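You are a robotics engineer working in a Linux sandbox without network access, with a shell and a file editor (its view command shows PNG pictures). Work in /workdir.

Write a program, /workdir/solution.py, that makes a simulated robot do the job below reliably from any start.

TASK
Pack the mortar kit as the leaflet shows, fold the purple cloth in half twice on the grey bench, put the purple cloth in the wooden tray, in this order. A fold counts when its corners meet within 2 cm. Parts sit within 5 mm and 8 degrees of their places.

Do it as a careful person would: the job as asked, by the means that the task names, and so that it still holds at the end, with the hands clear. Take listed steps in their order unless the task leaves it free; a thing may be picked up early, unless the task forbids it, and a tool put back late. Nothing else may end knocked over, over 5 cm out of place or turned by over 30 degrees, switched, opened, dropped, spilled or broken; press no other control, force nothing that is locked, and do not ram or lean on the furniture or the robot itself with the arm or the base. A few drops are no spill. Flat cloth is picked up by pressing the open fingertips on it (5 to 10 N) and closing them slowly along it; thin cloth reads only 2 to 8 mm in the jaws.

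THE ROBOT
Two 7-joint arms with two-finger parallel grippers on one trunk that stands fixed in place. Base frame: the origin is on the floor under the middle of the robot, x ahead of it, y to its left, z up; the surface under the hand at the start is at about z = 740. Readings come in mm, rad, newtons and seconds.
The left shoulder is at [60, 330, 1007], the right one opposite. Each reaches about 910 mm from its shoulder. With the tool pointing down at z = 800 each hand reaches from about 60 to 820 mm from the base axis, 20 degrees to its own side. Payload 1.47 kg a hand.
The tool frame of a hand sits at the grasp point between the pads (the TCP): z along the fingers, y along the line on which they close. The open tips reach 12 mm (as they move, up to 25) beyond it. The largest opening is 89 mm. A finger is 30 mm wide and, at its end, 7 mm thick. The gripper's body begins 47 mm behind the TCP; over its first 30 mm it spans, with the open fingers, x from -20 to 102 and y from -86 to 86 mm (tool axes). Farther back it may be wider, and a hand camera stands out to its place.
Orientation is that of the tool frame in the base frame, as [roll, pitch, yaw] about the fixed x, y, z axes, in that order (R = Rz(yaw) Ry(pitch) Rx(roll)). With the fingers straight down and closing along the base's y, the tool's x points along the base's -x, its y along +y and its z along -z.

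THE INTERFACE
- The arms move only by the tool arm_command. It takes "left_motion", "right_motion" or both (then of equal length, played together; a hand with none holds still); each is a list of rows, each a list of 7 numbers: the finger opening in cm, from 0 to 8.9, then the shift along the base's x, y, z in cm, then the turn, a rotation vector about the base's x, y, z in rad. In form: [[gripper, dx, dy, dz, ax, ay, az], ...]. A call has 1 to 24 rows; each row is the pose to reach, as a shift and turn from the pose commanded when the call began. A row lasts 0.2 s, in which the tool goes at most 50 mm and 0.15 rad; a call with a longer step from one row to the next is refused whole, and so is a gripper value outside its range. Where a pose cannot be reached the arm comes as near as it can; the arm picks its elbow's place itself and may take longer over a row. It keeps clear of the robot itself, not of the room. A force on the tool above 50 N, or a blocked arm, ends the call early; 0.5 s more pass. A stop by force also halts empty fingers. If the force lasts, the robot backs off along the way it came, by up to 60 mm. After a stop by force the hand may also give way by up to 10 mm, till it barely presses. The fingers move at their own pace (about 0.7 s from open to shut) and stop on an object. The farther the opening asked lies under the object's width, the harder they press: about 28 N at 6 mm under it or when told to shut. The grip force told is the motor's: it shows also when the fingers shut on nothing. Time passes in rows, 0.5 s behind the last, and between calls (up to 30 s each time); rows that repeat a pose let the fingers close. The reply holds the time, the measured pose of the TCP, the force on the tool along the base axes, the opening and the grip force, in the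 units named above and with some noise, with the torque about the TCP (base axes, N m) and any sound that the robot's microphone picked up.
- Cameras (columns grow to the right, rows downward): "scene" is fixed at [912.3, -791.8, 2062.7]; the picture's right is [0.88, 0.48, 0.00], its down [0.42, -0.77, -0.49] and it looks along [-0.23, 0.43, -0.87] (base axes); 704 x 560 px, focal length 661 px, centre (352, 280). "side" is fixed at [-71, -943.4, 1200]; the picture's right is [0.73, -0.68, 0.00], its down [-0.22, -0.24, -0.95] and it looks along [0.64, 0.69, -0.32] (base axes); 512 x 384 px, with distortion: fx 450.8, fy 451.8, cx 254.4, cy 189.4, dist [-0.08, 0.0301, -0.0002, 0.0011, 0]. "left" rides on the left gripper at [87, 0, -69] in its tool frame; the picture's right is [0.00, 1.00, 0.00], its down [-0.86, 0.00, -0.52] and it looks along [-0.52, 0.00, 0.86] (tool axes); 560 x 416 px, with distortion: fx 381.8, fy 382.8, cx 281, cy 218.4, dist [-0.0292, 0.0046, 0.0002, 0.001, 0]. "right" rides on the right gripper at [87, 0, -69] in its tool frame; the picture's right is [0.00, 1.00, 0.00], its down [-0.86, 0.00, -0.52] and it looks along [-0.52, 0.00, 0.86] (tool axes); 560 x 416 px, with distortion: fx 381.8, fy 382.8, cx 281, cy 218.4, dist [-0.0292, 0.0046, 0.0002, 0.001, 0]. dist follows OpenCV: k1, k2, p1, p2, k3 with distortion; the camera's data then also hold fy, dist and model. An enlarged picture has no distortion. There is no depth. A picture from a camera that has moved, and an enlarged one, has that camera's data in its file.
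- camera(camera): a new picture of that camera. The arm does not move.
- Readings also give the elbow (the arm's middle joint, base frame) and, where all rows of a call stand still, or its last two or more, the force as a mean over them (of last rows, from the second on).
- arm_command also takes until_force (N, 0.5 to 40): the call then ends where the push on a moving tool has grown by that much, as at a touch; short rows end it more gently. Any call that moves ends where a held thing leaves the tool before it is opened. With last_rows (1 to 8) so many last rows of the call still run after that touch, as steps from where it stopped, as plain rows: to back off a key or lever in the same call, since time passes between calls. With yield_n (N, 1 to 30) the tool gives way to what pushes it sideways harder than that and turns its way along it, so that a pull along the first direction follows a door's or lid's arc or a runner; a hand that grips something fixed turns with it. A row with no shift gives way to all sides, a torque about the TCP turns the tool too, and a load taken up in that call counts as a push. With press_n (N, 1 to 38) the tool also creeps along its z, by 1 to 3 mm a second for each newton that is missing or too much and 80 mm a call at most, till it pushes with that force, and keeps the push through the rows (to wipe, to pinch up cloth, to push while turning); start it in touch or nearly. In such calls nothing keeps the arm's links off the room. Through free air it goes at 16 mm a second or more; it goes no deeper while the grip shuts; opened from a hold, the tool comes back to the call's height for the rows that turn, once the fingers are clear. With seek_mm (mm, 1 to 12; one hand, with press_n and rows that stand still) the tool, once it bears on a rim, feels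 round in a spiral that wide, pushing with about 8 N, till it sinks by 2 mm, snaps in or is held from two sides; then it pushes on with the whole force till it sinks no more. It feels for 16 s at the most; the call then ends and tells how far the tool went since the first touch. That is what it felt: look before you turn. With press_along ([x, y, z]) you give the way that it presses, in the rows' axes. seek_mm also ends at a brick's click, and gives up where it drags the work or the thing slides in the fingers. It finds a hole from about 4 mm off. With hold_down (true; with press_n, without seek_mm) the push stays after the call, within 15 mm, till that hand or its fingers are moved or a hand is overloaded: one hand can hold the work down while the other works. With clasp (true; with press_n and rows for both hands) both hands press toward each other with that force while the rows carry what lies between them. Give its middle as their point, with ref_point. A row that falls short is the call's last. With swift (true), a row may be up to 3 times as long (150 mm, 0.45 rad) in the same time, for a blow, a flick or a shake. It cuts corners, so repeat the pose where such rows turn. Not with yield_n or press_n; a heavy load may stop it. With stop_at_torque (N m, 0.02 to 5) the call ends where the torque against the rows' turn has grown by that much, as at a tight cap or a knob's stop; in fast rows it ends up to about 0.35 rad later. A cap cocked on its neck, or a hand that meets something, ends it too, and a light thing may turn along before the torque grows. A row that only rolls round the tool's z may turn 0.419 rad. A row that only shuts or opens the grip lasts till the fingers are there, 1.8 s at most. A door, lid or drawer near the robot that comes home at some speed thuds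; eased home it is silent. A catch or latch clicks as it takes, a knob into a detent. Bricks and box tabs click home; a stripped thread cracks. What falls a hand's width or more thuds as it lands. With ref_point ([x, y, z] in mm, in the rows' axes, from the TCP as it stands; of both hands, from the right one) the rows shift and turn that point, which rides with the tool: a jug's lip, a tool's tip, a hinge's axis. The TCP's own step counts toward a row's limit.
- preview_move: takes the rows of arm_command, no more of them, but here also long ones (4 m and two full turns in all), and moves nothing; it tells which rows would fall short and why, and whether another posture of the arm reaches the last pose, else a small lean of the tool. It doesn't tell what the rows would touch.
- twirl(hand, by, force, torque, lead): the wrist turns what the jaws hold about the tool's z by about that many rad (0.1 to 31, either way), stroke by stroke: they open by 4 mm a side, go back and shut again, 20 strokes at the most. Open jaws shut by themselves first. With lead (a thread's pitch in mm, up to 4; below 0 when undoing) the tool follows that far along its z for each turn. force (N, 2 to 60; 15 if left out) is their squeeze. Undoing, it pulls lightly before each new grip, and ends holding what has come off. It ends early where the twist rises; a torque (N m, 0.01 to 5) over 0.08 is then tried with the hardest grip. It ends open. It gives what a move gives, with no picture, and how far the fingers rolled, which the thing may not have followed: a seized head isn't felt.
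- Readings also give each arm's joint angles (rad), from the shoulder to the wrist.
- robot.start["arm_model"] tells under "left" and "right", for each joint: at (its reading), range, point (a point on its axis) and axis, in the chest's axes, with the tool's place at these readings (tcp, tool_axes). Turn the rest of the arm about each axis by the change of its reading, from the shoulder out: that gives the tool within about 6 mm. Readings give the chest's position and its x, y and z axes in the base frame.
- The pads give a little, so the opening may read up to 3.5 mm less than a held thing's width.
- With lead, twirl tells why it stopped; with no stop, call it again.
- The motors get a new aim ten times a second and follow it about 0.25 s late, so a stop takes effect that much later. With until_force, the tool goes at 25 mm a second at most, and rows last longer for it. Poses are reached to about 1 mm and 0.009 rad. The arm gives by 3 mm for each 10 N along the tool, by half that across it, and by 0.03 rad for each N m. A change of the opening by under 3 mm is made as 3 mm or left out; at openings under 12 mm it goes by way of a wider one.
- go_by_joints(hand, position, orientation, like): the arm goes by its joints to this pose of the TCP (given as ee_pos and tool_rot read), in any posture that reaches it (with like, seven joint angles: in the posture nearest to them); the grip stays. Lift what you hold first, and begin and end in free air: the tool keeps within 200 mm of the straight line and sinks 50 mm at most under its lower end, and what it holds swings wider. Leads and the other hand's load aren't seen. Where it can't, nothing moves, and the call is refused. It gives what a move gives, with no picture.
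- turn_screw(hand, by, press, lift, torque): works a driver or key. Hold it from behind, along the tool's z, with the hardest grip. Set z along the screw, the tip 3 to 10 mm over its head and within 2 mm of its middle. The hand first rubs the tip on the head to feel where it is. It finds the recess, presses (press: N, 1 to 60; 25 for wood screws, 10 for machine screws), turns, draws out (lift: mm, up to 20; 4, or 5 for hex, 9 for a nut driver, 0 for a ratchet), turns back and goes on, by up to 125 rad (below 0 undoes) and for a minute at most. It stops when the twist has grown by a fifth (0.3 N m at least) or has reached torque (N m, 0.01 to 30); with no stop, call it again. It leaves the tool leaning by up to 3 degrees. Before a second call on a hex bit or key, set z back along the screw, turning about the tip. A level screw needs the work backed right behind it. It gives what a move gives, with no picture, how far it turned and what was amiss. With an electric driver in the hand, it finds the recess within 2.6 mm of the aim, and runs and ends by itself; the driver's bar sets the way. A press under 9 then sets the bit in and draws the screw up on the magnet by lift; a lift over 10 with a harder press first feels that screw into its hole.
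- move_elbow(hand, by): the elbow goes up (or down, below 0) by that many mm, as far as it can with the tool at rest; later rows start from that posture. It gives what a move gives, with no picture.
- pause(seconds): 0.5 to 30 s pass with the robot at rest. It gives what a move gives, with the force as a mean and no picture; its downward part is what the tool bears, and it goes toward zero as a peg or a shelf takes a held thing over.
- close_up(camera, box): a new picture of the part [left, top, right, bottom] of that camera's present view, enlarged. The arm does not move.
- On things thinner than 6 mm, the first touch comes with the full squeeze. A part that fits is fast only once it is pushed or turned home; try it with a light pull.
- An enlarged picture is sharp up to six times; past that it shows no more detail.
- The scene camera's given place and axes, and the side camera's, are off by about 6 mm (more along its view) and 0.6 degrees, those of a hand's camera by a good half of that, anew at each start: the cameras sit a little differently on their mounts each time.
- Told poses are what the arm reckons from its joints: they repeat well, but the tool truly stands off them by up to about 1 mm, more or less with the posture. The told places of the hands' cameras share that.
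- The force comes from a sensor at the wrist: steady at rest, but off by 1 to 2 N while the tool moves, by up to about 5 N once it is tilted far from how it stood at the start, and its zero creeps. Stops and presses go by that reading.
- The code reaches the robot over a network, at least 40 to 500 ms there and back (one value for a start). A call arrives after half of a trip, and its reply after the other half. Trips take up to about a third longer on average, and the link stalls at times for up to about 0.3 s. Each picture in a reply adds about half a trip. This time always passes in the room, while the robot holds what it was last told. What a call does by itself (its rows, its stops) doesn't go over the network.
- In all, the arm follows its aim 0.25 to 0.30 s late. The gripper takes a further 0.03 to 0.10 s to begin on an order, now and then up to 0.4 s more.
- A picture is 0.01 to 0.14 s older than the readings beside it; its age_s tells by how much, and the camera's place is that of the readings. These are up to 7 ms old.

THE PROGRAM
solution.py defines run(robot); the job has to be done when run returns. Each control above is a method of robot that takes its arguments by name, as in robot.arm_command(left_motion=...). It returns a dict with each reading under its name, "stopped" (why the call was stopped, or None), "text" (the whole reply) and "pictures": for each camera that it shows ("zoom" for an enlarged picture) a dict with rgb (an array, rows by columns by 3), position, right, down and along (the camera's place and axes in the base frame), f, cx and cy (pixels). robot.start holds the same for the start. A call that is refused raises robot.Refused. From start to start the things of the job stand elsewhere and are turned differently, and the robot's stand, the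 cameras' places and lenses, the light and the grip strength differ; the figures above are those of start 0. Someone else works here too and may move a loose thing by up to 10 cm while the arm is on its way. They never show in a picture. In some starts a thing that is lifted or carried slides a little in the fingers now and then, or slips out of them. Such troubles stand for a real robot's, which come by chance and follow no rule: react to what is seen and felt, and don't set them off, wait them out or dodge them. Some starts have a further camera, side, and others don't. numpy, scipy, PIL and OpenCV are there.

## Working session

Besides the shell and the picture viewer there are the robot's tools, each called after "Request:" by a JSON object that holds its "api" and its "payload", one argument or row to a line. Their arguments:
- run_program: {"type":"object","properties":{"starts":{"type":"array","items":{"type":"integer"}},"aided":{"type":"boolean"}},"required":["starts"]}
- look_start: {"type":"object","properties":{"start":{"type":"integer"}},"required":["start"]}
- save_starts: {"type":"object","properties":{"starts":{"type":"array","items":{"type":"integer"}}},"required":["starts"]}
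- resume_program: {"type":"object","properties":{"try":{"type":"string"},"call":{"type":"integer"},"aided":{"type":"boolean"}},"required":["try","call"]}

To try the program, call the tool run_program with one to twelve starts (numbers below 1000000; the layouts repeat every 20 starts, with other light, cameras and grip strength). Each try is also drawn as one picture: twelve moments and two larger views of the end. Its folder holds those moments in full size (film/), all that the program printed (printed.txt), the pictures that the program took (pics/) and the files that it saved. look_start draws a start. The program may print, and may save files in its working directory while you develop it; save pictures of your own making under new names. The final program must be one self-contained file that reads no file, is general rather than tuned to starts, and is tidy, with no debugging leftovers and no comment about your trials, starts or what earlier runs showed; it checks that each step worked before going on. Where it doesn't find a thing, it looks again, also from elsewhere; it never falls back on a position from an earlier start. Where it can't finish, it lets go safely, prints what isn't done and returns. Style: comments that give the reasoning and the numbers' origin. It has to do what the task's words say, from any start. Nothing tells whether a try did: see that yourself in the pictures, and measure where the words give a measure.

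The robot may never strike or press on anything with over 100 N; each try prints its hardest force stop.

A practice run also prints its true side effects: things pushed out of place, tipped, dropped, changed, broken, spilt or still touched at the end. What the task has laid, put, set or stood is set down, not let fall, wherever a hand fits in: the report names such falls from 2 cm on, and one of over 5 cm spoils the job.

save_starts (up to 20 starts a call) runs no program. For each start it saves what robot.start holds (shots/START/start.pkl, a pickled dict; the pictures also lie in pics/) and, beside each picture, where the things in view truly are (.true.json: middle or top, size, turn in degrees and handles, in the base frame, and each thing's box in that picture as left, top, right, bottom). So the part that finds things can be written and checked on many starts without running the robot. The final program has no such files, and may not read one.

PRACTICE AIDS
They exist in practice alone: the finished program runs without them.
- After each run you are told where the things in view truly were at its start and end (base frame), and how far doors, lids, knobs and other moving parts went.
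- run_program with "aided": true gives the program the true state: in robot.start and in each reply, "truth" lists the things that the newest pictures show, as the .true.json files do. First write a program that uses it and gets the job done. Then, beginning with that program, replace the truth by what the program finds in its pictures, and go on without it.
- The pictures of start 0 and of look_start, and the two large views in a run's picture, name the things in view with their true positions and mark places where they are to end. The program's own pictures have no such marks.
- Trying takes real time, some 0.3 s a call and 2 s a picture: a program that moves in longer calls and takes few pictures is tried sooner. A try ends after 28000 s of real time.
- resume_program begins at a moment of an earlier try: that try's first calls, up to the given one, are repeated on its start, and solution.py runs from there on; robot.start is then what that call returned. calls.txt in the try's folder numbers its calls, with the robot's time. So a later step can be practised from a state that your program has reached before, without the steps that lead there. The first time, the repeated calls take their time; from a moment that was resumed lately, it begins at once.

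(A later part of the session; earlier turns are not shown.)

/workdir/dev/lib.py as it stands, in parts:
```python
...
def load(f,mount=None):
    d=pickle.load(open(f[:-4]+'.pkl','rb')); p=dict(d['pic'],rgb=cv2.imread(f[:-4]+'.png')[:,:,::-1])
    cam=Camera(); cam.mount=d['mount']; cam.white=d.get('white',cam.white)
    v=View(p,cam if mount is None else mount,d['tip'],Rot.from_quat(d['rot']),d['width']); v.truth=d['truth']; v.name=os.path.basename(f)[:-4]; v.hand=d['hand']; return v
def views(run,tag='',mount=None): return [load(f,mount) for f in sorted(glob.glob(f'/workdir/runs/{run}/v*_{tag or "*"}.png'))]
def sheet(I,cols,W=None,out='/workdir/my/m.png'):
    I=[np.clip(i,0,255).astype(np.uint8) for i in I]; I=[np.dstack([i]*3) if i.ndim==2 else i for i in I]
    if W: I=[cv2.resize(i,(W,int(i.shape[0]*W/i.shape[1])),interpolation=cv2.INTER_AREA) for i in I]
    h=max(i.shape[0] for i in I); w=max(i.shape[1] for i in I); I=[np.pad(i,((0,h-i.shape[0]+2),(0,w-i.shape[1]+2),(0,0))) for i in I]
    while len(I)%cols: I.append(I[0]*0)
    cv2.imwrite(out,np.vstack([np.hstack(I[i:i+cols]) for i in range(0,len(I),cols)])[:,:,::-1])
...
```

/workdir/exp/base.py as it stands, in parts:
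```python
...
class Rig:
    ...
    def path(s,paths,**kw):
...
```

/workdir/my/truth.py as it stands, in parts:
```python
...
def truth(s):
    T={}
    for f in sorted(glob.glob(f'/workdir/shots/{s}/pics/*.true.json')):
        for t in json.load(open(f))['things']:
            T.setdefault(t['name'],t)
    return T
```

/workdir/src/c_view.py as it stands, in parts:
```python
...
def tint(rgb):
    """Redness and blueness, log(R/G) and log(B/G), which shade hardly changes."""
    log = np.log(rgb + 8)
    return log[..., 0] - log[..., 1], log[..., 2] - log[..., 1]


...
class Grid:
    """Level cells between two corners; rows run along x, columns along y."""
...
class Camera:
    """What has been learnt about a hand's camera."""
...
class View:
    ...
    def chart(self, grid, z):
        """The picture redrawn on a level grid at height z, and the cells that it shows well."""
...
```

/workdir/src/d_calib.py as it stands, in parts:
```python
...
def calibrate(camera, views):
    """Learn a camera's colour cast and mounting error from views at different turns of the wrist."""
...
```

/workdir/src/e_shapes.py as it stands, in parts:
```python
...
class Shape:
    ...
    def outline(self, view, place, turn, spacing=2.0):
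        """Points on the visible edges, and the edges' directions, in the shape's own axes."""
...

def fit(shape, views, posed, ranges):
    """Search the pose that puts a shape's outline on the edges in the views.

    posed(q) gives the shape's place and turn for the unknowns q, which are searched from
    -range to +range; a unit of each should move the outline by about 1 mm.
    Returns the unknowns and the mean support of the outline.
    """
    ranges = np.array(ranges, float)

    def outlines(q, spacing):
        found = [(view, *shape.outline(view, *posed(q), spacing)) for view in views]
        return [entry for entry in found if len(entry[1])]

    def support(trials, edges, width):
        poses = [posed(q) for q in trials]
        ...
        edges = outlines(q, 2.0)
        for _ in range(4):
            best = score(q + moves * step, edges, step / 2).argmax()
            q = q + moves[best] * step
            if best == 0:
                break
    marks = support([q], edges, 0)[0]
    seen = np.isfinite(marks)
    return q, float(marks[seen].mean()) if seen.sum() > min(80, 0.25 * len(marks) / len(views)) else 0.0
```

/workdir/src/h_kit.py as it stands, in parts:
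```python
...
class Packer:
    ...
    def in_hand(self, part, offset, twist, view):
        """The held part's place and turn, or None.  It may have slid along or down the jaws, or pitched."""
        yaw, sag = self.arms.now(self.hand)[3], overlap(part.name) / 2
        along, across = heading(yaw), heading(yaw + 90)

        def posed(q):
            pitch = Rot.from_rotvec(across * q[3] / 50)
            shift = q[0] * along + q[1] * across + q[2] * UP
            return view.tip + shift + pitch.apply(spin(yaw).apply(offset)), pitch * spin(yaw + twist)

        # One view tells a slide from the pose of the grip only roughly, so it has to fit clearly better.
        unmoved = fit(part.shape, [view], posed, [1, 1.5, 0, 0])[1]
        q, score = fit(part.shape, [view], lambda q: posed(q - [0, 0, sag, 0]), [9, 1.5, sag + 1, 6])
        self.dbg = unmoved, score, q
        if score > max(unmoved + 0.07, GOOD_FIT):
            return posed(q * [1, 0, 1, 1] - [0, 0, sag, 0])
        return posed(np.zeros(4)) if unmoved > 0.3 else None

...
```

Request:
{"api": "run_program", "payload": {
  "starts": [22,23,24,26,27,28,29,30,31,32],
  "aided": true
}}

```text
start 22: the program ran to its end; ended at 328 s after 141 calls; force stops 0; side effects: none; picture: runs/033_start22/film.png
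truly, at the start (base frame, mm): brass mortar middle [296.0, 172.0, 762.0], turned 19.0 degrees; cup sieve middle [429.0, 230.0, 754.0], turned 85.0 degrees; knobbed cover middle [347.0, -221.0, 754.0], turned 115.0 degrees; brass pestle middle [515.0, 376.0, 751.0], turned -141.0 degrees; small brush middle [414.0, 101.0, 747.0], turned 119.0 degrees; powder scoop middle [347.0, -5.0, 748.0], turned -15.0 degrees; purple cloth middle [588.0, -151.0, 741.0], its own corners [[432.0, -329.0, 741.0], [714.0, -343.0, 741.0], [738.0, 19.0, 741.0], [455.0, 33.0, 741.0]], 100% lying open; grey bench top [620.0, -150.0, 740.0], turned -90.0 degrees; wipe tray top [535.0, -525.0, 745.0], turned -110.0 degrees; wooden tray middle [535.0, -525.0, 755.0], turned -110.0 degrees; kit board middle [587.0, 178.0, 754.0], turned -90.0 degrees
truly, at the end (base frame, mm): brass mortar middle [637.0, 245.0, 774.0], turned 19.0 degrees; cup sieve middle [636.0, 244.0, 797.0], turned 84.0 degrees; knobbed cover middle [637.0, 244.0, 818.0], turned 115.0 degrees; brass pestle middle [640.0, 139.0, 770.0], turned 91.0 degrees; small brush middle [579.0, 169.0, 770.0], turned -90.0 degrees; powder scoop middle [525.0, 159.0, 771.0], turned -91.0 degrees; purple cloth middle [588.0, -151.0, 741.0], its own corners [[432.0, -329.0, 741.0], [714.0, -343.0, 741.0], [738.0, 19.0, 741.0], [455.0, 33.0, 741.0]], 100% lying open; grey bench top [620.0, -150.0, 740.0], turned -90.0 degrees; wipe tray top [535.0, -525.0, 745.0], turned -110.0 degrees; kit board middle [587.0, 178.0, 754.0], turned -90.0 degrees; wooden tray middle [535.0, -525.0, 755.0], turned -110.0 degrees; kit leaflet middle [826.0, 257.0, 873.0], turned -101.0 degrees

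start 23: the program ran to its end; ended at 286 s after 127 calls; force stops 0; side effects: none; picture: runs/033_start23/film.png
truly, at the start (base frame, mm): brass mortar middle [375.0, 322.0, 762.0], turned 92.0 degrees; cup sieve middle [344.0, 179.0, 754.0], turned 82.0 degrees; knobbed cover middle [440.0, 198.0, 754.0], turned 95.0 degrees; brass pestle middle [414.0, 492.0, 751.0], turned 23.0 degrees; small brush middle [299.0, 288.0, 747.0], turned -96.0 degrees; powder scoop middle [352.0, -54.0, 748.0], turned 166.0 degrees; purple cloth middle [565.0, -69.0, 741.0], its own corners [[406.0, -246.0, 741.0], [689.0, -263.0, 741.0], [717.0, 99.0, 741.0], [434.0, 117.0, 741.0]], 100% lying open; grey bench top [620.0, -50.0, 740.0], turned -90.0 degrees; wipe tray top [592.0, -436.0, 745.0], turned -105.0 degrees; kit board middle [587.0, 278.0, 754.0], turned -90.0 degrees; wooden tray middle [592.0, -436.0, 755.0], turned -105.0 degrees
truly, at the end (base frame, mm): brass mortar middle [637.0, 344.0, 774.0], turned 92.0 degrees; cup sieve middle [637.0, 344.0, 797.0], turned 79.0 degrees; knobbed cover middle [637.0, 343.0, 818.0], turned 95.0 degrees; brass pestle middle [639.0, 239.0, 770.0], turned -90.0 degrees; small brush middle [579.0, 269.0, 770.0], turned -90.0 degrees; powder scoop middle [525.0, 259.0, 771.0], turned -90.0 degrees; purple cloth middle [565.0, -69.0, 741.0], its own corners [[406.0, -246.0, 741.0], [689.0, -263.0, 741.0], [717.0, 99.0, 741.0], [434.0, 117.0, 741.0]], 100% lying open; grey bench top [620.0, -50.0, 740.0], turned -90.0 degrees; wipe tray top [592.0, -436.0, 745.0], turned -105.0 degrees; kit board middle [587.0, 277.0, 754.0], turned -90.0 degrees; kit leaflet middle [813.0, 338.0, 873.0], turned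 -90.0 degrees; wooden tray middle [592.0, -436.0, 755.0], turned -105.0 degrees

start 24: the program ran to its end; ended at 388 s after 154 calls; force stops 0; side effects: none; picture: runs/033_start24/film.png
truly, at the start (base frame, mm): brass mortar middle [533.0, 458.0, 762.0], turned 109.0 degrees; cup sieve middle [337.0, 235.0, 754.0], turned -91.0 degrees; knobbed cover middle [378.0, 126.0, 754.0], turned -105.0 degrees; brass pestle middle [368.0, 399.0, 751.0], turned 16.0 degrees; small brush middle [279.0, 122.0, 747.0], turned 77.0 degrees; powder scoop middle [337.0, -7.0, 748.0], turned 92.0 degrees; purple cloth middle [531.0, -132.0, 741.0], its own corners [[360.0, -297.0, 741.0], [640.0, -334.0, 741.0], [694.0, 25.0, 741.0], [413.0, 62.0, 741.0]], 100% lying open; grey bench top [570.0, -100.0, 740.0], turned -90.0 degrees; wipe tray top [475.0, -450.0, 745.0], turned -80.0 degrees; kit board middle [537.0, 228.0, 754.0], turned -90.0 degrees; kit leaflet middle [798.0, 248.0, 873.0], turned -86.0 degrees
truly, at the end (base frame, mm): brass mortar middle [587.0, 294.0, 774.0], turned 109.0 degrees; cup sieve middle [587.0, 293.0, 797.0], turned -91.0 degrees; knobbed cover middle [587.0, 293.0, 818.0], turned -103.0 degrees; brass pestle middle [590.0, 189.0, 770.0], turned -90.0 degrees; small brush middle [529.0, 221.0, 770.0], turned -91.0 degrees; powder scoop middle [475.0, 211.0, 771.0], turned -90.0 degrees; purple cloth middle [531.0, -132.0, 741.0], its own corners [[360.0, -297.0, 741.0], [640.0, -334.0, 741.0], [694.0, 25.0, 741.0], [413.0, 62.0, 741.0]], 100% lying open; grey bench top [570.0, -100.0, 740.0], turned -90.0 degrees; wipe tray top [475.0, -450.0, 745.0], turned -80.0 degrees; kit board middle [537.0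, 228.0, 754.0], turned -90.0 degrees; wooden tray middle [475.0, -450.0, 755.0], turned -80.0 degrees; kit leaflet middle [798.0, 248.0, 873.0], turned -86.0 degrees

start 26: the program ran to its end; ended at 326 s after 131 calls; force stops 0; side effects: none; picture: runs/033_start26/film.png
truly, at the start (base frame, mm): brass mortar middle [443.0, 528.0, 762.0], turned 106.0 degrees; cup sieve middle [362.0, 335.0, 754.0], turned 52.0 degrees; knobbed cover middle [365.0, 215.0, 754.0], turned 81.0 degrees; brass pestle middle [261.0, 411.0, 751.0], turned 87.0 degrees; small brush middle [271.0, 239.0, 747.0], turned -108.0 degrees; powder scoop middle [305.0, 0.0, 748.0], turned 89.0 degrees; purple cloth middle [527.0, -30.0, 741.0], its own corners [[366.0, -204.0, 741.0], [648.0, -226.0, 741.0], [682.0, 136.0, 741.0], [399.0, 158.0, 741.0]], 100% lying open; grey bench top [570.0, 0.0, 740.0], turned -90.0 degrees; wipe tray top [541.0, -392.0, 745.0], turned -88.0 degrees; kit board middle [537.0, 328.0, 754.0], turned -90.0 degrees; kit leaflet middle [786.0, 254.0, 873.0], turned -93.0 degrees; wooden tray middle [541.0, -392.0, 755.0], turned -88.0 degrees
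truly, at the end (base frame, mm): brass mortar middle [587.0, 395.0, 774.0], turned 106.0 degrees; cup sieve middle [586.0, 394.0, 797.0], turned 53.0 degrees; knobbed cover middle [587.0, 394.0, 818.0], turned 81.0 degrees; brass pestle middle [590.0, 289.0, 770.0], turned -90.0 degrees; small brush middle [528.0, 319.0, 770.0], turned -90.0 degrees; powder scoop middle [475.0, 309.0, 771.0], turned -90.0 degrees; purple cloth middle [527.0, -30.0, 741.0], its own corners [[366.0, -204.0, 741.0], [648.0, -226.0, 741.0], [682.0, 136.0, 741.0], [399.0, 158.0, 741.0]], 100% lying open; grey bench top [570.0, 0.0, 740.0], turned -90.0 degrees; wipe tray top [541.0, -392.0, 745.0], turned -88.0 degrees; kit board middle [537.0, 328.0, 754.0], turned -90.0 degrees; kit leaflet middle [786.0, 254.0, 873.0], turned -93.0 degrees; wooden tray middle [541.0, -392.0, 755.0], turned -88.0 degrees

start 27: the program ran to its end; ended at 274 s after 128 calls; force stops 0; side effects: none; picture: runs/033_start27/film.png
truly, at the start (base frame, mm): brass mortar middle [309.0, 228.0, 762.0], turned 92.0 degrees; cup sieve middle [442.0, 260.0, 754.0], turned 84.0 degrees; knobbed cover middle [431.0, 102.0, 754.0], turned -87.0 degrees; brass pestle middle [436.0, 386.0, 751.0], turned 132.0 degrees; small brush middle [330.0, 129.0, 747.0], turned 37.0 degrees; powder scoop middle [330.0, -78.0, 748.0], turned 135.0 degrees; purple cloth middle [565.0, -119.0, 741.0], its own corners [[407.0, -295.0, 741.0], [689.0, -313.0, 741.0], [717.0, 50.0, 741.0], [434.0, 67.0, 741.0]], 100% lying open; grey bench top [620.0, -100.0, 740.0], turned -90.0 degrees; wipe tray top [501.0, -491.0, 745.0], turned -64.0 degrees; kit board middle [587.0, 228.0, 754.0], turned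 -90.0 degrees; wooden tray middle [501.0, -491.0, 755.0], turned -64.0 degrees; kit leaflet middle [836.0, 179.0, 873.0], turned -87.0 degrees
truly, at the end (base frame, mm): brass mortar middle [637.0, 294.0, 774.0], turned 92.0 degrees; cup sieve middle [637.0, 294.0, 797.0], turned 24.0 degrees; knobbed cover middle [638.0, 294.0, 818.0], turned -87.0 degrees; brass pestle middle [640.0, 189.0, 770.0], turned 90.0 degrees; small brush middle [578.0, 220.0, 770.0], turned -90.0 degrees; powder scoop middle [524.0, 210.0, 771.0], turned -91.0 degrees; purple cloth middle [565.0, -119.0, 741.0], its own corners [[407.0, -295.0, 741.0], [689.0, -313.0, 741.0], [717.0, 50.0, 741.0], [434.0, 67.0, 741.0]], 100% lying open; grey bench top [620.0, -100.0, 740.0], turned -90.0 degrees; wipe tray top [501.0, -491.0, 745.0], turned -64.0 degrees; kit board middle [587.0, 228.0, 754.0], turned -90.0 degrees; wooden tray middle [501.0, -491.0, 755.0], turned -64.0 degrees; kit leaflet middle [836.0, 179.0, 873.0], turned -87.0 degrees

start 28: the program ran to its end; ended at 320 s after 142 calls; force stops 0; side effects: none; picture: runs/033_start28/film.png
truly, at the start (base frame, mm): brass mortar middle [469.0, 489.0, 762.0], turned 50.0 degrees; cup sieve middle [410.0, 322.0, 754.0], turned 80.0 degrees; knobbed cover middle [425.0, 239.0, 754.0], turned 88.0 degrees; brass pestle middle [389.0, 463.0, 751.0], turned -92.0 degrees; small brush middle [337.0, 242.0, 747.0], turned 85.0 degrees; powder scoop middle [335.0, 117.0, 748.0], turned -145.0 degrees; purple cloth middle [578.0, -1.0, 741.0], its own corners [[412.0, -170.0, 741.0], [693.0, -201.0, 741.0], [738.0, 160.0, 741.0], [456.0, 190.0, 741.0]], 100% lying open; grey bench top [620.0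, 0.0, 740.0], turned -90.0 degrees; wipe tray top [612.0, -380.0, 745.0], turned -97.0 degrees; kit board middle [587.0, 328.0, 754.0], turned -90.0 degrees; kit leaflet middle [845.0, 398.0, 873.0], turned -91.0 degrees; wooden tray middle [612.0, -380.0, 755.0], turned -97.0 degrees
truly, at the end (base frame, mm): brass mortar middle [637.0, 394.0, 774.0], turned 50.0 degrees; cup sieve middle [637.0, 394.0, 797.0], turned 79.0 degrees; knobbed cover middle [637.0, 394.0, 818.0], turned 84.0 degrees; brass pestle middle [640.0, 290.0, 770.0], turned 90.0 degrees; small brush middle [579.0, 318.0, 770.0], turned -90.0 degrees; powder scoop middle [524.0, 309.0, 771.0], turned -90.0 degrees; purple cloth middle [578.0, -1.0, 741.0], its own corners [[412.0, -170.0, 741.0], [693.0, -201.0, 741.0], [738.0, 160.0, 741.0], [456.0, 190.0, 741.0]], 100% lying open; grey bench top [620.0, 0.0, 740.0], turned -90.0 degrees; wipe tray top [612.0, -380.0, 745.0], turned -97.0 degrees; kit board middle [587.0, 328.0, 754.0], turned -90.0 degrees; kit leaflet middle [845.0, 398.0, 873.0], turned -91.0 degrees; wooden tray middle [612.0, -380.0, 755.0], turned -97.0 degrees

start 29: the program ran to its end; ended at 327 s after 138 calls; force stops 0; side effects: none; picture: runs/033_start29/film.png
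truly, at the start (base frame, mm): brass mortar middle [372.0, 303.0, 762.0], turned 136.0 degrees; cup sieve middle [449.0, 218.0, 754.0], turned 92.0 degrees; knobbed cover middle [430.0, 101.0, 754.0], turned 107.0 degrees; brass pestle middle [331.0, 64.0, 751.0], turned -134.0 degrees; small brush middle [325.0, 182.0, 747.0], turned -137.0 degrees; powder scoop middle [343.0, -82.0, 748.0], turned -172.0 degrees; purple cloth middle [566.0, -169.0, 741.0], its own corners [[407.0, -345.0, 741.0], [689.0, -363.0, 741.0], [717.0, 0.0, 741.0], [434.0, 17.0, 741.0]], 100% lying open; grey bench top [620.0, -150.0, 740.0], turned -90.0 degrees; wipe tray top [432.0, -495.0, 745.0], turned -95.0 degrees; wooden tray middle [432.0, -495.0, 755.0], turned -95.0 degrees; kit board middle [587.0, 178.0, 754.0], turned -90.0 degrees
truly, at the end (base frame, mm): brass mortar middle [637.0, 244.0, 774.0], turned 136.0 degrees; cup sieve middle [637.0, 245.0, 797.0], turned 17.0 degrees; knobbed cover middle [637.0, 244.0, 818.0], turned 107.0 degrees; brass pestle middle [640.0, 141.0, 770.0], turned 90.0 degrees; small brush middle [578.0, 170.0, 770.0], turned -90.0 degrees; powder scoop middle [526.0, 158.0, 771.0], turned -90.0 degrees; purple cloth middle [566.0, -169.0, 741.0], its own corners [[407.0, -345.0, 741.0], [689.0, -363.0, 741.0], [717.0, 0.0, 741.0], [434.0, 17.0, 741.0]], 100% lying open; grey bench top [620.0, -150.0, 740.0], turned -90.0 degrees; wipe tray top [432.0, -495.0, 745.0], turned -95.0 degrees; kit board middle [587.0, 178.0, 754.0], turned -90.0 degrees; wooden tray middle [432.0, -495.0, 755.0], turned -95.0 degrees; kit leaflet middle [829.0, 237.0, 873.0], turned -88.0 degrees

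start 30: the program ran to its end; ended at 279 s after 129 calls; force stops 0; side effects: none; picture: runs/033_start30/film.png
truly, at the start (base frame, mm): brass mortar middle [491.0, 503.0, 762.0], turned 29.0 degrees; cup sieve middle [357.0, 312.0, 754.0], turned -93.0 degrees; knobbed cover middle [399.0, 228.0, 754.0], turned 104.0 degrees; brass pestle middle [344.0, 501.0, 751.0], turned -179.0 degrees; small brush middle [277.0, 216.0, 747.0], turned -86.0 degrees; powder scoop middle [311.0, 83.0, 748.0], turned 82.0 degrees; purple cloth middle [524.0, -45.0, 741.0], its own corners [[366.0, -222.0, 741.0], [649.0, -238.0, 741.0], [675.0, 124.0, 741.0], [393.0, 140.0, 741.0]], 100% lying open; grey bench top [570.0, -50.0, 740.0], turned -90.0 degrees; wipe tray top [448.0, -407.0, 745.0], turned -102.0 degrees; kit board middle [537.0, 278.0, 754.0], turned -90.0 degrees; kit leaflet middle [803.0, 294.0, 873.0], turned -95.0 degrees; wooden tray middle [448.0, -407.0, 755.0], turned -102.0 degrees
truly, at the end (base frame, mm): brass mortar middle [586.0, 344.0, 774.0], turned 29.0 degrees; cup sieve middle [587.0, 344.0, 797.0], turned -93.0 degrees; knobbed cover middle [587.0, 344.0, 818.0], turned 104.0 degrees; brass pestle middle [590.0, 239.0, 770.0], turned 90.0 degrees; small brush middle [528.0, 269.0, 770.0], turned -90.0 degrees; powder scoop middle [475.0, 260.0, 771.0], turned -90.0 degrees; purple cloth middle [524.0, -45.0, 741.0], its own corners [[366.0, -222.0, 741.0], [649.0, -238.0, 741.0], [675.0, 124.0, 741.0], [393.0, 140.0, 741.0]], 100% lying open; grey bench top [570.0, -50.0, 740.0], turned -90.0 degrees; wipe tray top [448.0, -407.0, 745.0], turned -102.0 degrees; kit board middle [537.0, 278.0, 754.0],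 turned -90.0 degrees; wooden tray middle [448.0, -407.0, 755.0], turned -102.0 degrees; kit leaflet middle [803.0, 294.0, 873.0], turned -95.0 degrees

start 31: the program ran to its end; ended at 273 s after 126 calls; force stops 0; side effects: none; picture: runs/033_start31/film.png
truly, at the start (base frame, mm): brass mortar middle [505.0, 438.0, 762.0], turned -14.0 degrees; cup sieve middle [451.0, 249.0, 754.0], turned 93.0 degrees; knobbed cover middle [494.0, 169.0, 754.0], turned 78.0 degrees; brass pestle middle [390.0, 366.0, 751.0], turned 113.0 degrees; small brush middle [383.0, 151.0, 747.0], turned -135.0 degrees; powder scoop middle [375.0, -72.0, 748.0], turned -90.0 degrees; purple cloth middle [626.0, -127.0, 741.0], its own corners [[454.0, -291.0, 741.0], [735.0, -329.0, 741.0], [789.0, 30.0, 741.0], [508.0, 68.0, 741.0]], 100% lying open; grey bench top [670.0, -100.0, 740.0], turned -90.0 degrees; wipe tray top [521.0, -460.0, 745.0], turned -89.0 degrees; kit board middle [637.0, 228.0, 754.0], turned -90.0 degrees
truly, at the end (base frame, mm): brass mortar middle [686.0, 295.0, 774.0], turned -14.0 degrees; cup sieve middle [686.0, 295.0, 797.0], turned 96.0 degrees; knobbed cover middle [687.0, 294.0, 818.0], turned 78.0 degrees; brass pestle middle [690.0, 189.0, 770.0], turned 90.0 degrees; small brush middle [628.0, 219.0, 770.0], turned -90.0 degrees; powder scoop middle [576.0, 210.0, 771.0], turned -90.0 degrees; purple cloth middle [626.0, -127.0, 741.0], its own corners [[454.0, -291.0, 741.0], [735.0, -329.0, 741.0], [789.0, 30.0, 741.0], [508.0, 68.0, 741.0]], 100% lying open; grey bench top [670.0, -100.0, 740.0], turned -90.0 degrees; wipe tray top [521.0, -460.0, 745.0], turned -89.0 degrees; kit board middle [637.0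, 228.0, 754.0], turned -90.0 degrees; kit leaflet middle [862.0, 275.0, 873.0], turned -84.0 degrees; wooden tray middle [521.0, -460.0, 755.0], turned -89.0 degrees

start 32: the program ran to its end; ended at 301 s after 153 calls; force stops 0; side effects: none; picture: runs/033_start32/film.png
truly, at the start (base frame, mm): brass mortar middle [585.0, 514.0, 762.0], turned 56.0 degrees; cup sieve middle [554.0, 342.0, 754.0], turned 91.0 degrees; knobbed cover middle [539.0, 223.0, 754.0], turned 62.0 degrees; brass pestle middle [431.0, 375.0, 751.0], turned -65.0 degrees; small brush middle [423.0, 216.0, 747.0], turned 9.0 degrees; powder scoop middle [458.0, 86.0, 748.0], turned -91.0 degrees; purple cloth middle [676.0, -19.0, 741.0], its own corners [[524.0, -201.0, 741.0], [807.0, -208.0, 741.0], [822.0, 155.0, 741.0], [539.0, 162.0, 741.0]], 100% lying open; grey bench top [720.0, 0.0, 740.0], turned -90.0 degrees; wipe tray top [682.0, -400.0, 745.0], turned -93.0 degrees; kit board middle [687.0, 328.0, 754.0], turned -90.0 degrees
truly, at the end (base frame, mm): brass mortar middle [737.0, 395.0, 774.0], turned 53.0 degrees; cup sieve middle [736.0, 394.0, 797.0], turned 15.0 degrees; knobbed cover middle [737.0, 395.0, 818.0], turned 62.0 degrees; brass pestle middle [740.0, 292.0, 770.0], turned -90.0 degrees; small brush middle [679.0, 321.0, 770.0], turned -90.0 degrees; powder scoop middle [627.0, 309.0, 771.0], turned -90.0 degrees; purple cloth middle [676.0, -19.0, 741.0], its own corners [[524.0, -201.0, 741.0], [807.0, -208.0, 741.0], [822.0, 155.0, 741.0], [539.0, 162.0, 741.0]], 100% lying open; grey bench top [720.0, 0.0, 740.0], turned -90.0 degrees; wipe tray top [682.0, -400.0, 745.0], turned -93.0 degrees; kit board middle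 [687.0, 328.0, 754.0], turned -90.0 degrees; kit leaflet middle [928.0, 290.0, 873.0], turned -93.0 degrees; wooden tray middle [682.0, -400.0, 755.0], turned -93.0 degrees
```

```bash
cd /workdir; for r in runs/033_*; do echo == $r; grep -E "STOP|NONE|NOT FOUND|False -|False [0-9]|seated False|GIVEUP|pick .* False" $r/log.txt | cut -c1-170; done; cat runs/033_*/log.txt | grep in_hand | cut -c1-150 | awk '{print $3,$4,$5,$6,$7,$8,$10,$11,$12,$13,$15,$16,$17,$22}' | sort -k10,10 | column -t | head -80
```

```text
== runs/033_start22
140 pick sieve False -90.0 67.5
== runs/033_start23
== runs/033_start24
229 pick pestle False 16.06 26.9
STOP 245.3 stopped in row 7 (left hand): the held thing left the tool; the commanded pose is now the measured o ('left', [446.0, 374.0, 794.0], [590.0, 187.0, 793.0, -90.
== runs/033_start26
== runs/033_start27
== runs/033_start28
STOP 204.1 stopped in row 24 (left hand): the held thing left the tool; the commanded pose is now the measured  ('left', [524.0, 298.0, 793.0], [640.0, 291.0, 793.0, -90.
220 seated False [-120.9, 22.2, 8.6]
== runs/033_start29
210 pick pestle False -134.28 26.7
== runs/033_start30
== runs/033_start31
== runs/033_start32
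95 pick mortar False -90.0 68.0
242 seated False [-0.4, 9.9, 2.2]bash: column: command not found
```

```bash
cd /workdir && cat runs/033_*/log.txt | grep in_hand | cut -c1-150 | python3 -c "
import sys,re
R={}
for l in sys.stdin:
    n=[k for k in 'mortar sieve cover pestle brush scoop'.split() if k in l][0]; t=l.split(); R.setdefault(n,[]).append((t[2],t[3]))
    if 'slide [0.0, 0.0, 0.0]' not in l.replace('-0.0','0.0'): print(l.strip())
for n in R: print(n,' '.join(a+'/'+b for a,b in R[n]))
"; grep -A14 "STOP" runs/033_start28/log.txt | cut -c1-150; grep -B8 -A10 "seated False" runs/033_start32/log.txt | cut -c1-150
```

```text
135 in_hand 0.39 0.53 [0.3, 0.0, 3.8, 0.3] slide [0.2, 0.0, -2.2] sieve err [-0.1, 0.6, -0.7] 0 z 810.0 tilt 0 score 1.0
191 in_hand 0.49 0.62 [0.0, 0.1, 4.8, -1.2] slide [0.4, -0.0, -2.2] cover err [-0.1, -1.2, -1.0] 0 z 826.0 tilt 0 score 1.0
369 in_hand 0.42 0.58 [-2.0, -0.5, 2.3, -0.6] slide [-2.0, -0.0, -3.4] scoop err [0.0, -1.7, 1.7] -0.14 z 776.0 tilt 3 score 1.0
137 in_hand 0.25 0.52 [-0.4, 0.0, -0.8, 0.0] slide [-0.4, 0.0, -6.8] sieve err [-1.0, 1.2, 0.2] 0 z 804.0 tilt 0 score 1.0
196 in_hand 0.53 0.61 [1.7, 0.5, 10.6, -0.2] slide [1.7, -0.0, 2.9] pestle err [0.2, -1.7, 3.4] 0.07 z 785.0 tilt 0 score 1.0
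228 in_hand 0.0 0.48 [9.4, 0.6, 2.6, -5.2] slide [10.2, -0.0, -3.9] brush err [-0.5, -10.2, -4.0] 0.03 z 778.0 tilt 0 score 1.0
253 in_hand 0.42 0.55 [0.7, 0.1, 3.9, -2.2] slide [1.0, -0.0, 1.0] brush err [-0.2, 1.0, 3.2] -0.12 z 776.0 tilt 2 score 1.0
mortar 0.62/0.62 0.62/0.62 0.6/0.64 0.61/0.61 0.64/0.64 0.61/0.62 0.6/0.64 0.62/0.62 0.62/0.62 0.54/0.61
sieve 0.54/0.55 0.39/0.53 0.53/0.54 0.5/0.5 0.54/0.54 0.25/0.52 0.55/0.55 0.52/0.52 0.52/0.53 0.46/0.52
cover 0.59/0.62 0.6/0.62 0.49/0.62 0.59/0.6 0.61/0.62 0.6/0.62 0.59/0.62 0.6/0.61 0.58/0.61 0.58/0.63
pestle 0.59/0.6 0.56/0.56 0.59/0.6 0.58/0.6 0.6/0.62 0.6/0.61 0.55/0.6 0.57/0.59 0.54/0.56 0.53/0.61
brush 0.55/0.57 0.57/0.58 0.51/0.53 0.57/0.57 0.59/0.6 0.55/0.57 0.55/0.6 0.55/0.55 0.57/0.58 0.0/0.48 0.42/0.55
scoop 0.52/0.55 0.51/0.55 0.42/0.58 0.55/0.56 0.57/0.56 0.57/0.58 0.58/0.59 0.53/0.56 0.54/0.55 0.5/0.55
STOP 204.1 stopped in row 24 (left hand): the held thing left the tool; the commanded pose is now the measured  ('left', [524.0, 298.0, 793.0], [640.0
212 find pestle err [-0.3, -0.0, 4.9] 0.93 z 762.0 tilt 10 score 0.67
220 find pestle err [-0.3, 0.5, 5.6] 0.42 z 762.0 tilt 10 score 0.63
220 seated False [-120.9, 22.2, 8.6]
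   touch [518.6, 312.3, 774.4] False
230 pick pestle True -81.58 15.2
233 in_hand 0.6 0.61 [1.4, -0.2, 7.8, 1.5] slide [0.0, -0.0, 0.0] pestle err [-0.4, 0.7, 4.8] 0.13 z 780.0 tilt 7 score 1.0
233 move_board board err [-0.1, -0.9, 0.0] -0.1 z 740.0 tilt 0 score 0.58
   touch [639.4, 289.9, 767.3] True
249 find pestle err [-0.6, -0.2, 0.7] -0.06 z 759.0 tilt 0 score 0.71
249 seated True [-0.0, 0.3, 0.7]
254 find brush err [-0.2, -0.5, 0.0] 0.35 z 740.0 tilt 0 score 0.58
254 seated
   touch [338.3, 266.2, 746.5] False
261 pick brush True -94.65 18.8
217 find brush err [0.2, 0.0, 0.0] -0.55 z 740.0 tilt 0 score 0.54
217 seated
   touch [448.9, 219.8, 746.1] False
223 pick brush True 8.45 19.1
228 in_hand 0.0 0.48 [9.4, 0.6, 2.6, -5.2] slide [10.2, -0.0, -3.9] brush err [-0.5, -10.2, -4.0] 0.03 z 778.0 tilt 0 score 1.0
228 move_board board err [0.0, -1.5, 0.0] -0.12 z 740.0 tilt 0 score 0.43
   touch [677.1, 303.6, 770.0] False
242 find brush err [0.3, 0.1, 2.2] 0.44 z 763.0 tilt 2 score 0.58
242 seated False [-0.4, 9.9, 2.2]
   touch [677.4, 302.9, 770.2] False
250 pick brush True 90.44 18.7
253 in_hand 0.42 0.55 [0.7, 0.1, 3.9, -2.2] slide [1.0, -0.0, 1.0] brush err [-0.2, 1.0, 3.2] -0.12 z 776.0 tilt 2 score 1.0
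253 move_board board err [-0.1, -0.0, 0.0] 0.15 z 740.0 tilt 0 score 0.56
   touch [677.4, 294.0, 771.1] True
   touch [678.3, 295.1, 770.6] True
271 find brush err [0.8, -0.4, 0.6] -0.27 z 763.0 tilt 0 score 0.63
271 seated True [1.2, 0.9, 0.6]
277 find scoop err [-0.3, 1.4, 0.0] -0.14 z 740.0 tilt 0 score 0.6
277 seated
```

```bash
cd /workdir
python3 - <<'E'
exec(open('dev/lib.py').read())
V=views('033_start32','place'); V2=views('033_start22','place')
print([v.name for v in V])
sheet([np.where(v.free[...,None]>0,v.rgb,v.rgb*.5+[60,0,0]) for v in (V[4],V[5],V2[4],V2[5])],2,W=560)
E
```

```text
['v015_place', 'v019_place', 'v023_place', 'v027_place', 'v031_place', 'v034_place', 'v038_place']
```

View /workdir/my/m.png

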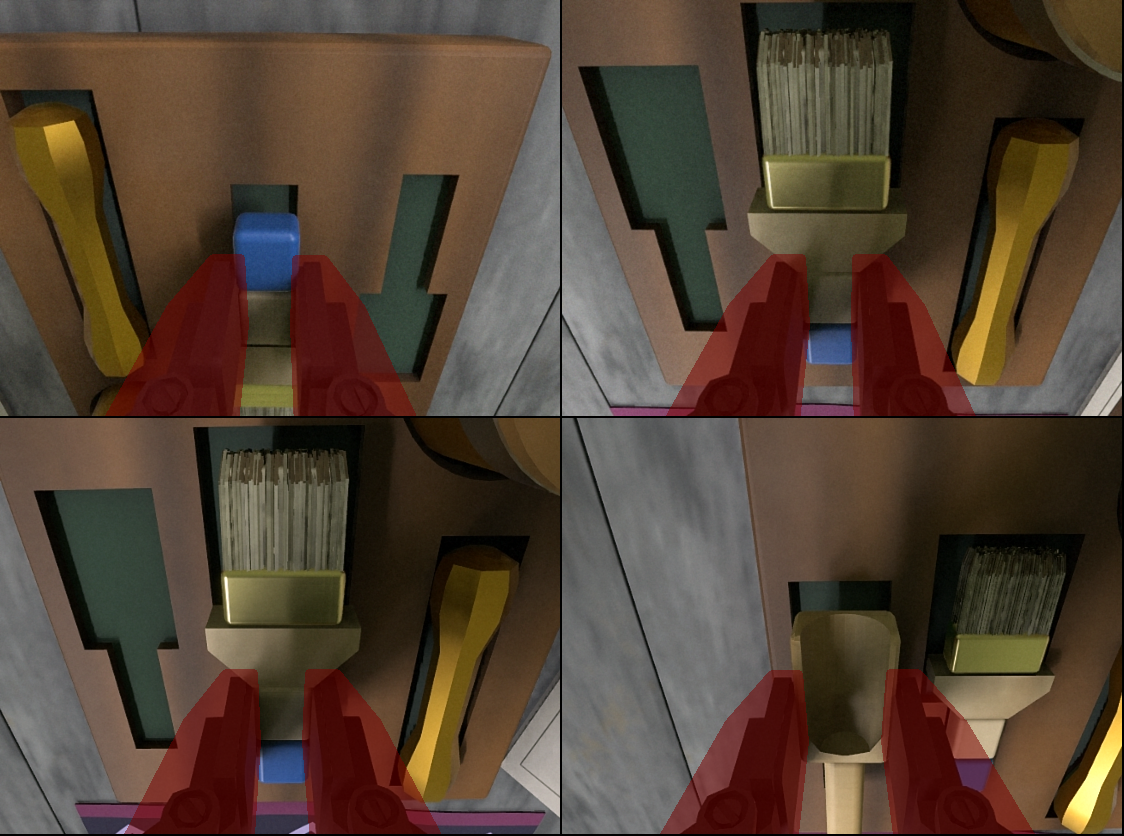

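```bash
cd /workdir && python3 - <<'E'
s=open('src/e_shapes.py').read()
s=s.replace("def fit(shape, views, posed, ranges):","def fit(shape, views, posed, ranges, least=0.25):")
s=s.replace("    Returns the unknowns and the mean support of the outline.\n","    Returns the unknowns and the outline's mean support, 0 if less than the `least` share of it shows.\n")
s=s.replace("min(80, 0.25 * len(marks) / len(views))","min(80, least * len(marks) / len(views))")
open('src/e_shapes.py','w').write(s)
s=open('src/h_kit.py').read()
s=s.replace("[1, 1.5, 0, 0])[1]","[1, 1.5, 0, 0], 0.08)[1]").replace("[9, 1.5, sag + 1, 6])","[9, 1.5, sag + 1, 6], 0.08)")
open('src/h_kit.py','w').write(s)
E
python3 -c "
import json
for s in (0,4,12):
    for t in json.load(open(f'/workdir/shots/{s}/pics/000_scene.true.json')):
        if t['name'] in ('grey bench','wipe tray','wooden tray','kit leaflet','purple cloth'): print(s,{k:v for k,v in t.items() if k!='box'})
" 2>&1 | cut -c1-330 | head -20
python3 - <<'E'
exec(open('/workdir/dev/lib.py').read())
I=[]
for run in ('033_start24','033_start22','033_start32'):
    V=views(run,'survey'); L=views(run,'measure_board')[0]
    cam=Camera(); calibrate(cam,V[:5])
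    g=Grid((250,-600),(900,350),2.0); acc=0; n=0
    for v in V[:5]:
        rgb,seen=v.chart(g,741); acc=acc+rgb*seen[...,None]; n=n+seen[...,None]
    rgb=acc/np.maximum(n,1); r,b=tint(rgb)
    I+=[rgb*1.3,128+r*200,128+b*200]
sheet(I,3)
E
```

```text
Traceback (most recent call last):
  File "<string>", line 5, in <module>
    if t['name'] in ('grey bench','wipe tray','wooden tray','kit leaflet','purple cloth'): print(s,{k:v for k,v in t.items() if k!='box'})
       ~^^^^^^^^
TypeError: string indices must be integers, not 'str'
```

View /workdir/my/m.png

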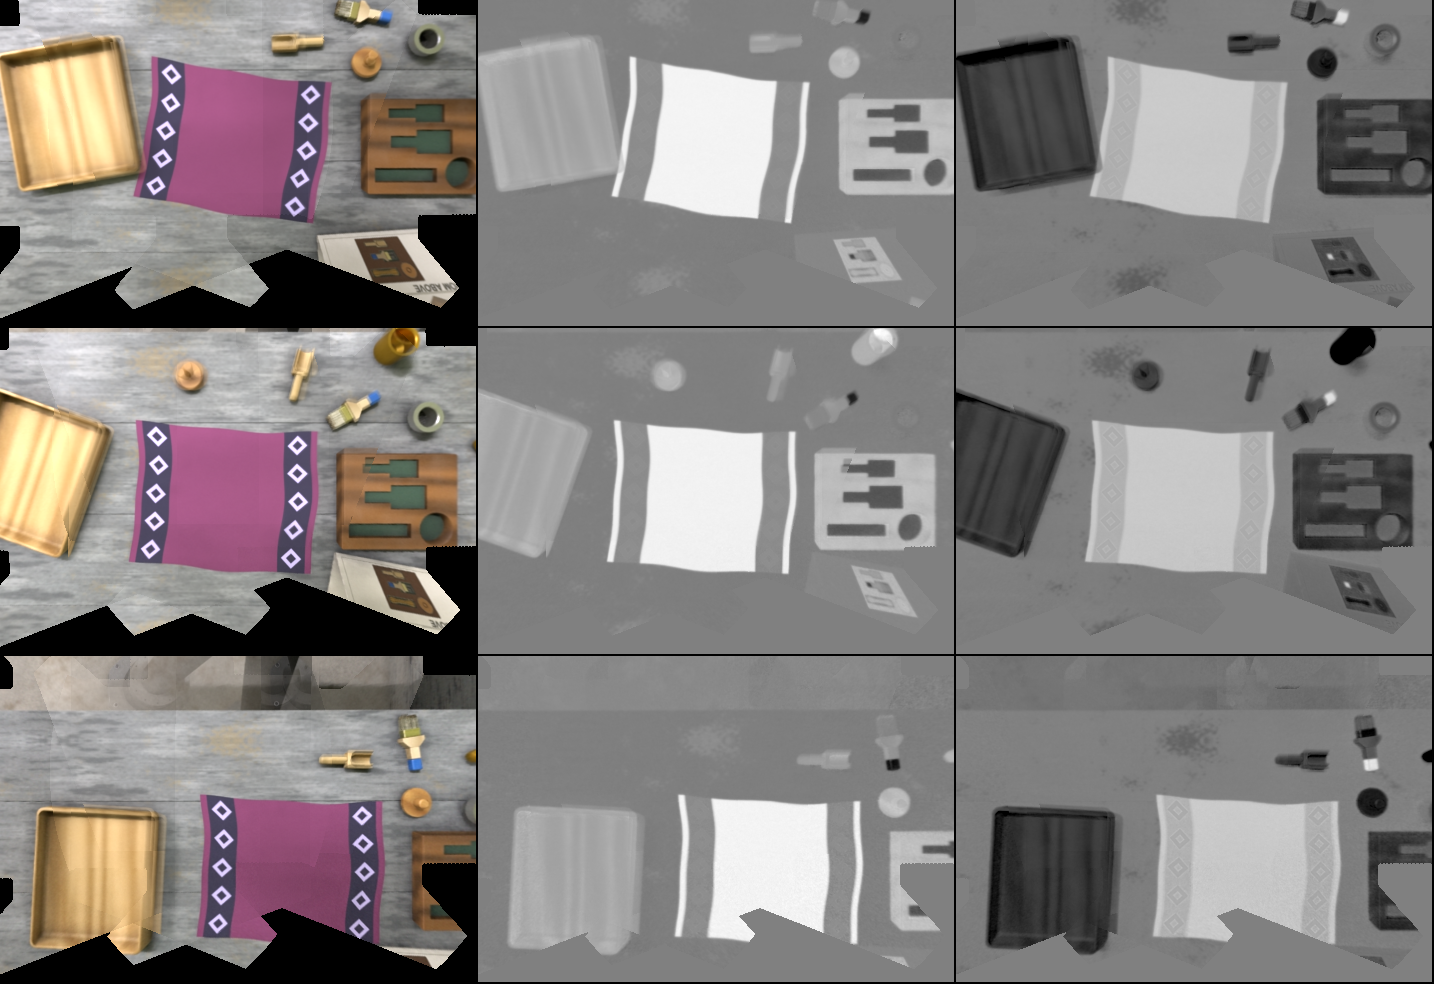

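```bash
cd /workdir && cat my/truth.py; for r in $(ls -d runs/028_* | sort -V); do echo "== $r"; grep -E "^(spread|gaps|dz|\{)|wp " $r/log.txt | cut -c1-130; done | grep -v "^\[" ; python3 - <<'E'
import sys; sys.path.insert(0,'/workdir/my')
from truth import truth
import numpy as np
for s in range(20):
    T=truth(s); C=np.array(T['purple cloth']['own_corners']); t=T['wooden tray']; b=T['kit board']['centre']
    print(s,'cloth',C.mean(0)[:2].round(),'rot',round(np.degrees(np.arctan2(*(C[1]-C[0]+C[2]-C[3])[1::-1]))),'board',b[:2],'tray',t['centre'][:2],t['yaw'],'gapL',round(b[1]-107-(C[2,1]+C[3,1])/2))
E
```

```text
import json,glob
def truth(s):
    T={}
    for f in sorted(glob.glob(f'/workdir/shots/{s}/pics/*.true.json')):
        for t in json.load(open(f))['things']:
            T.setdefault(t['name'],t)
    return T
== runs/028_start0
{'wp': [(-10, 0, 52, 24), (16, 0, 52, 24), (20, 3, 52, 0)], 'hold': 80, 'hl': 20, 'end': 72}
gaps [1. 4. 1.] [4. 4. 1.]
spread 14 [[-6, 8, 11], [-2, 6, 5], [4, 4, 2]]
dz 1.0
spread6 14 [[-1, -6, 10], [-3, -1, 8], [3, 5, 2]]
== runs/028_start2
{'wp': [(-10, 0, 52, 29), (13, 0, 52, 29), (17, 3, 52, 0)], 'hold': 80, 'hl': 20, 'end': 72}
gaps [1. 4. 1.] [3. 4. 2.]
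spread 15 [[-8, -1, 12], [-3, 1, 4], [3, 4, 2]]
dz 1.7
spread6 21 [[-1, -14, 11], [0, -9, 5], [2, 6, 2]]
== runs/028_start3
{'wp': [(-10, 0, 52, 24), (16, 0, 52, 24), (20, 3, 52, 0)], 'hold': 80, 'hl': 20, 'end': 72}
gaps [1. 4. 1.] [3. 4. 2.]
spread 15 [[-8, 4, 13], [-5, 3, 4], [3, 4, 2]]
dz 0.5
spread6 16 [[-1, -9, 12], [-5, -8, 7], [3, 3, 2]]
== runs/028_start4
{'wp': [(-10, 0, 52, 20), (13, 0, 52, 20), (17, 3, 52, 0)], 'hold': 80, 'hl': 20, 'end': 72}
gaps [ 3.  1. 23.] [4. 5. 1.]
spread 16 [[-1, 7, 15], [2, 7, 2], [4, 5, 2]]
dz 0.8
spread6 14 [[3, 1, 14], [1, 6, 3], [2, 6, 2]]
== runs/028_start5
{'wp': [(-10, 0, 52, 24), (10, 0, 52, 24), (14, 3, 52, 0)], 'hold': 80, 'hl': 20, 'end': 72}
gaps [2. 4. 1.] [3. 4. 1.]
spread 18 [[-8, 8, 14], [-3, 6, 4], [3, 4, 2]]
dz 58.2
== runs/028_start6
{'wp': [(-10, 0, 52, 24), (13, 0, 52, 24), (17, 3, 52, 0)], 'hold': 80, 'hl': 20, 'end': 72, 'at': 80}
gaps [1. 4. 2.] [3. 4. 2.]
spread 14 [[-6, 6, 12], [-3, 5, 5], [3, 4, 2]]
dz 0.2
spread6 15 [[1, -10, 11], [-2, -8, 6], [1, 4, 8]]
== runs/028_start7
{'wp': [(-10, 0, 52, 20), (13, 0, 52, 20), (17, 3, 52, 0)], 'hold': 80, 'hl': 20, 'end': 72}
gaps [1. 4. 1.] [3. 4. 2.]
spread 16 [[-6, 5, 14], [-5, 4, 4], [4, 4, 2]]
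dz 0.5
spread6 19 [[-1, -9, 12], [-4, -7, 7], [2, 7, 2]]
== runs/028_start8
{'wp': [(-10, 0, 52, 24), (10, 0, 52, 24), (14, 3, 52, 0)], 'hold': 80, 'hl': 20, 'end': 72}
gaps [1. 3. 2.] [4. 3. 2.]
spread 17 [[-10, 1, 12], [-3, 3, 5], [4, 4, 2]]
dz 0.7
spread6 21 [[-2, -14, 10], [-2, -9, 7], [3, 5, 2]]
== runs/028_start10
{'wp': [(-10, 0, 52, 29), (13, 0, 52, 29), (17, 3, 52, 0)], 'hold': 80, 'hl': 20, 'end': 72}
gaps [1. 4. 2.] [4. 4. 1.]
spread 15 [[-6, 8, 12], [-4, 7, 5], [4, 4, 2]]
dz 0.5
spread6 11 [[-1, 2, 11], [-5, 6, 8], [2, 5, 2]]
== runs/028_start15
{'wp': [(-10, 0, 52, 24), (16, 0, 52, 24), (20, 3, 52, 0)], 'hold': 80, 'hl': 20, 'end': 72}
gaps [2. 5. 2.] [3. 4. 2.]
spread 12 [[-3, 6, 11], [-1, 2, 4], [3, 4, 2]]
dz 0.5
spread6 18 [[6, -11, 10], [-4, -3, 5], [1, 5, 2]]
== runs/028_start16
{'wp': [(-10, 0, 52, 24), (16, 0, 52, 24), (20, 3, 52, 0)], 'hold': 80, 'hl': 20, 'end': 72}
gaps [1. 5. 2.] [4. 4. 2.]
spread 14 [[-6, -2, 11], [-3, 3, 6], [4, 3, 2]]
dz 0.3
spread6 23 [[1, -19, 11], [-2, -11, 5], [1, 4, 8]]
== runs/028_start19
{'wp': [(-10, 0, 52, 24), (10, 0, 52, 24), (14, 3, 52, 0)], 'hold': 80, 'hl': 20, 'end': 72}
gaps [1. 3. 1.] [3. 4. 2.]
spread 15 [[-6, 7, 12], [-1, 6, 5], [3, 4, 2]]
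dz 0.5
spread6 17 [[-6, 12, 11], [-4, 11, 6], [2, 10, 2]]
0 cloth [ 612. -173.] rot -4 board [637.0, 178.0] tray [593.0, -495.0] -97.0 gapL 62
1 cloth [562. -73.] rot -4 board [587.0, 278.0] tray [612.0, -449.0] -116.0 gapL 62
2 cloth [ 585. -155.] rot -3 board [587.0, 178.0] tray [535.0, -525.0] -110.0 gapL 45Traceback (most recent call last):
  File "<stdin>", line 5, in <module>
KeyError: 'wooden tray'
```

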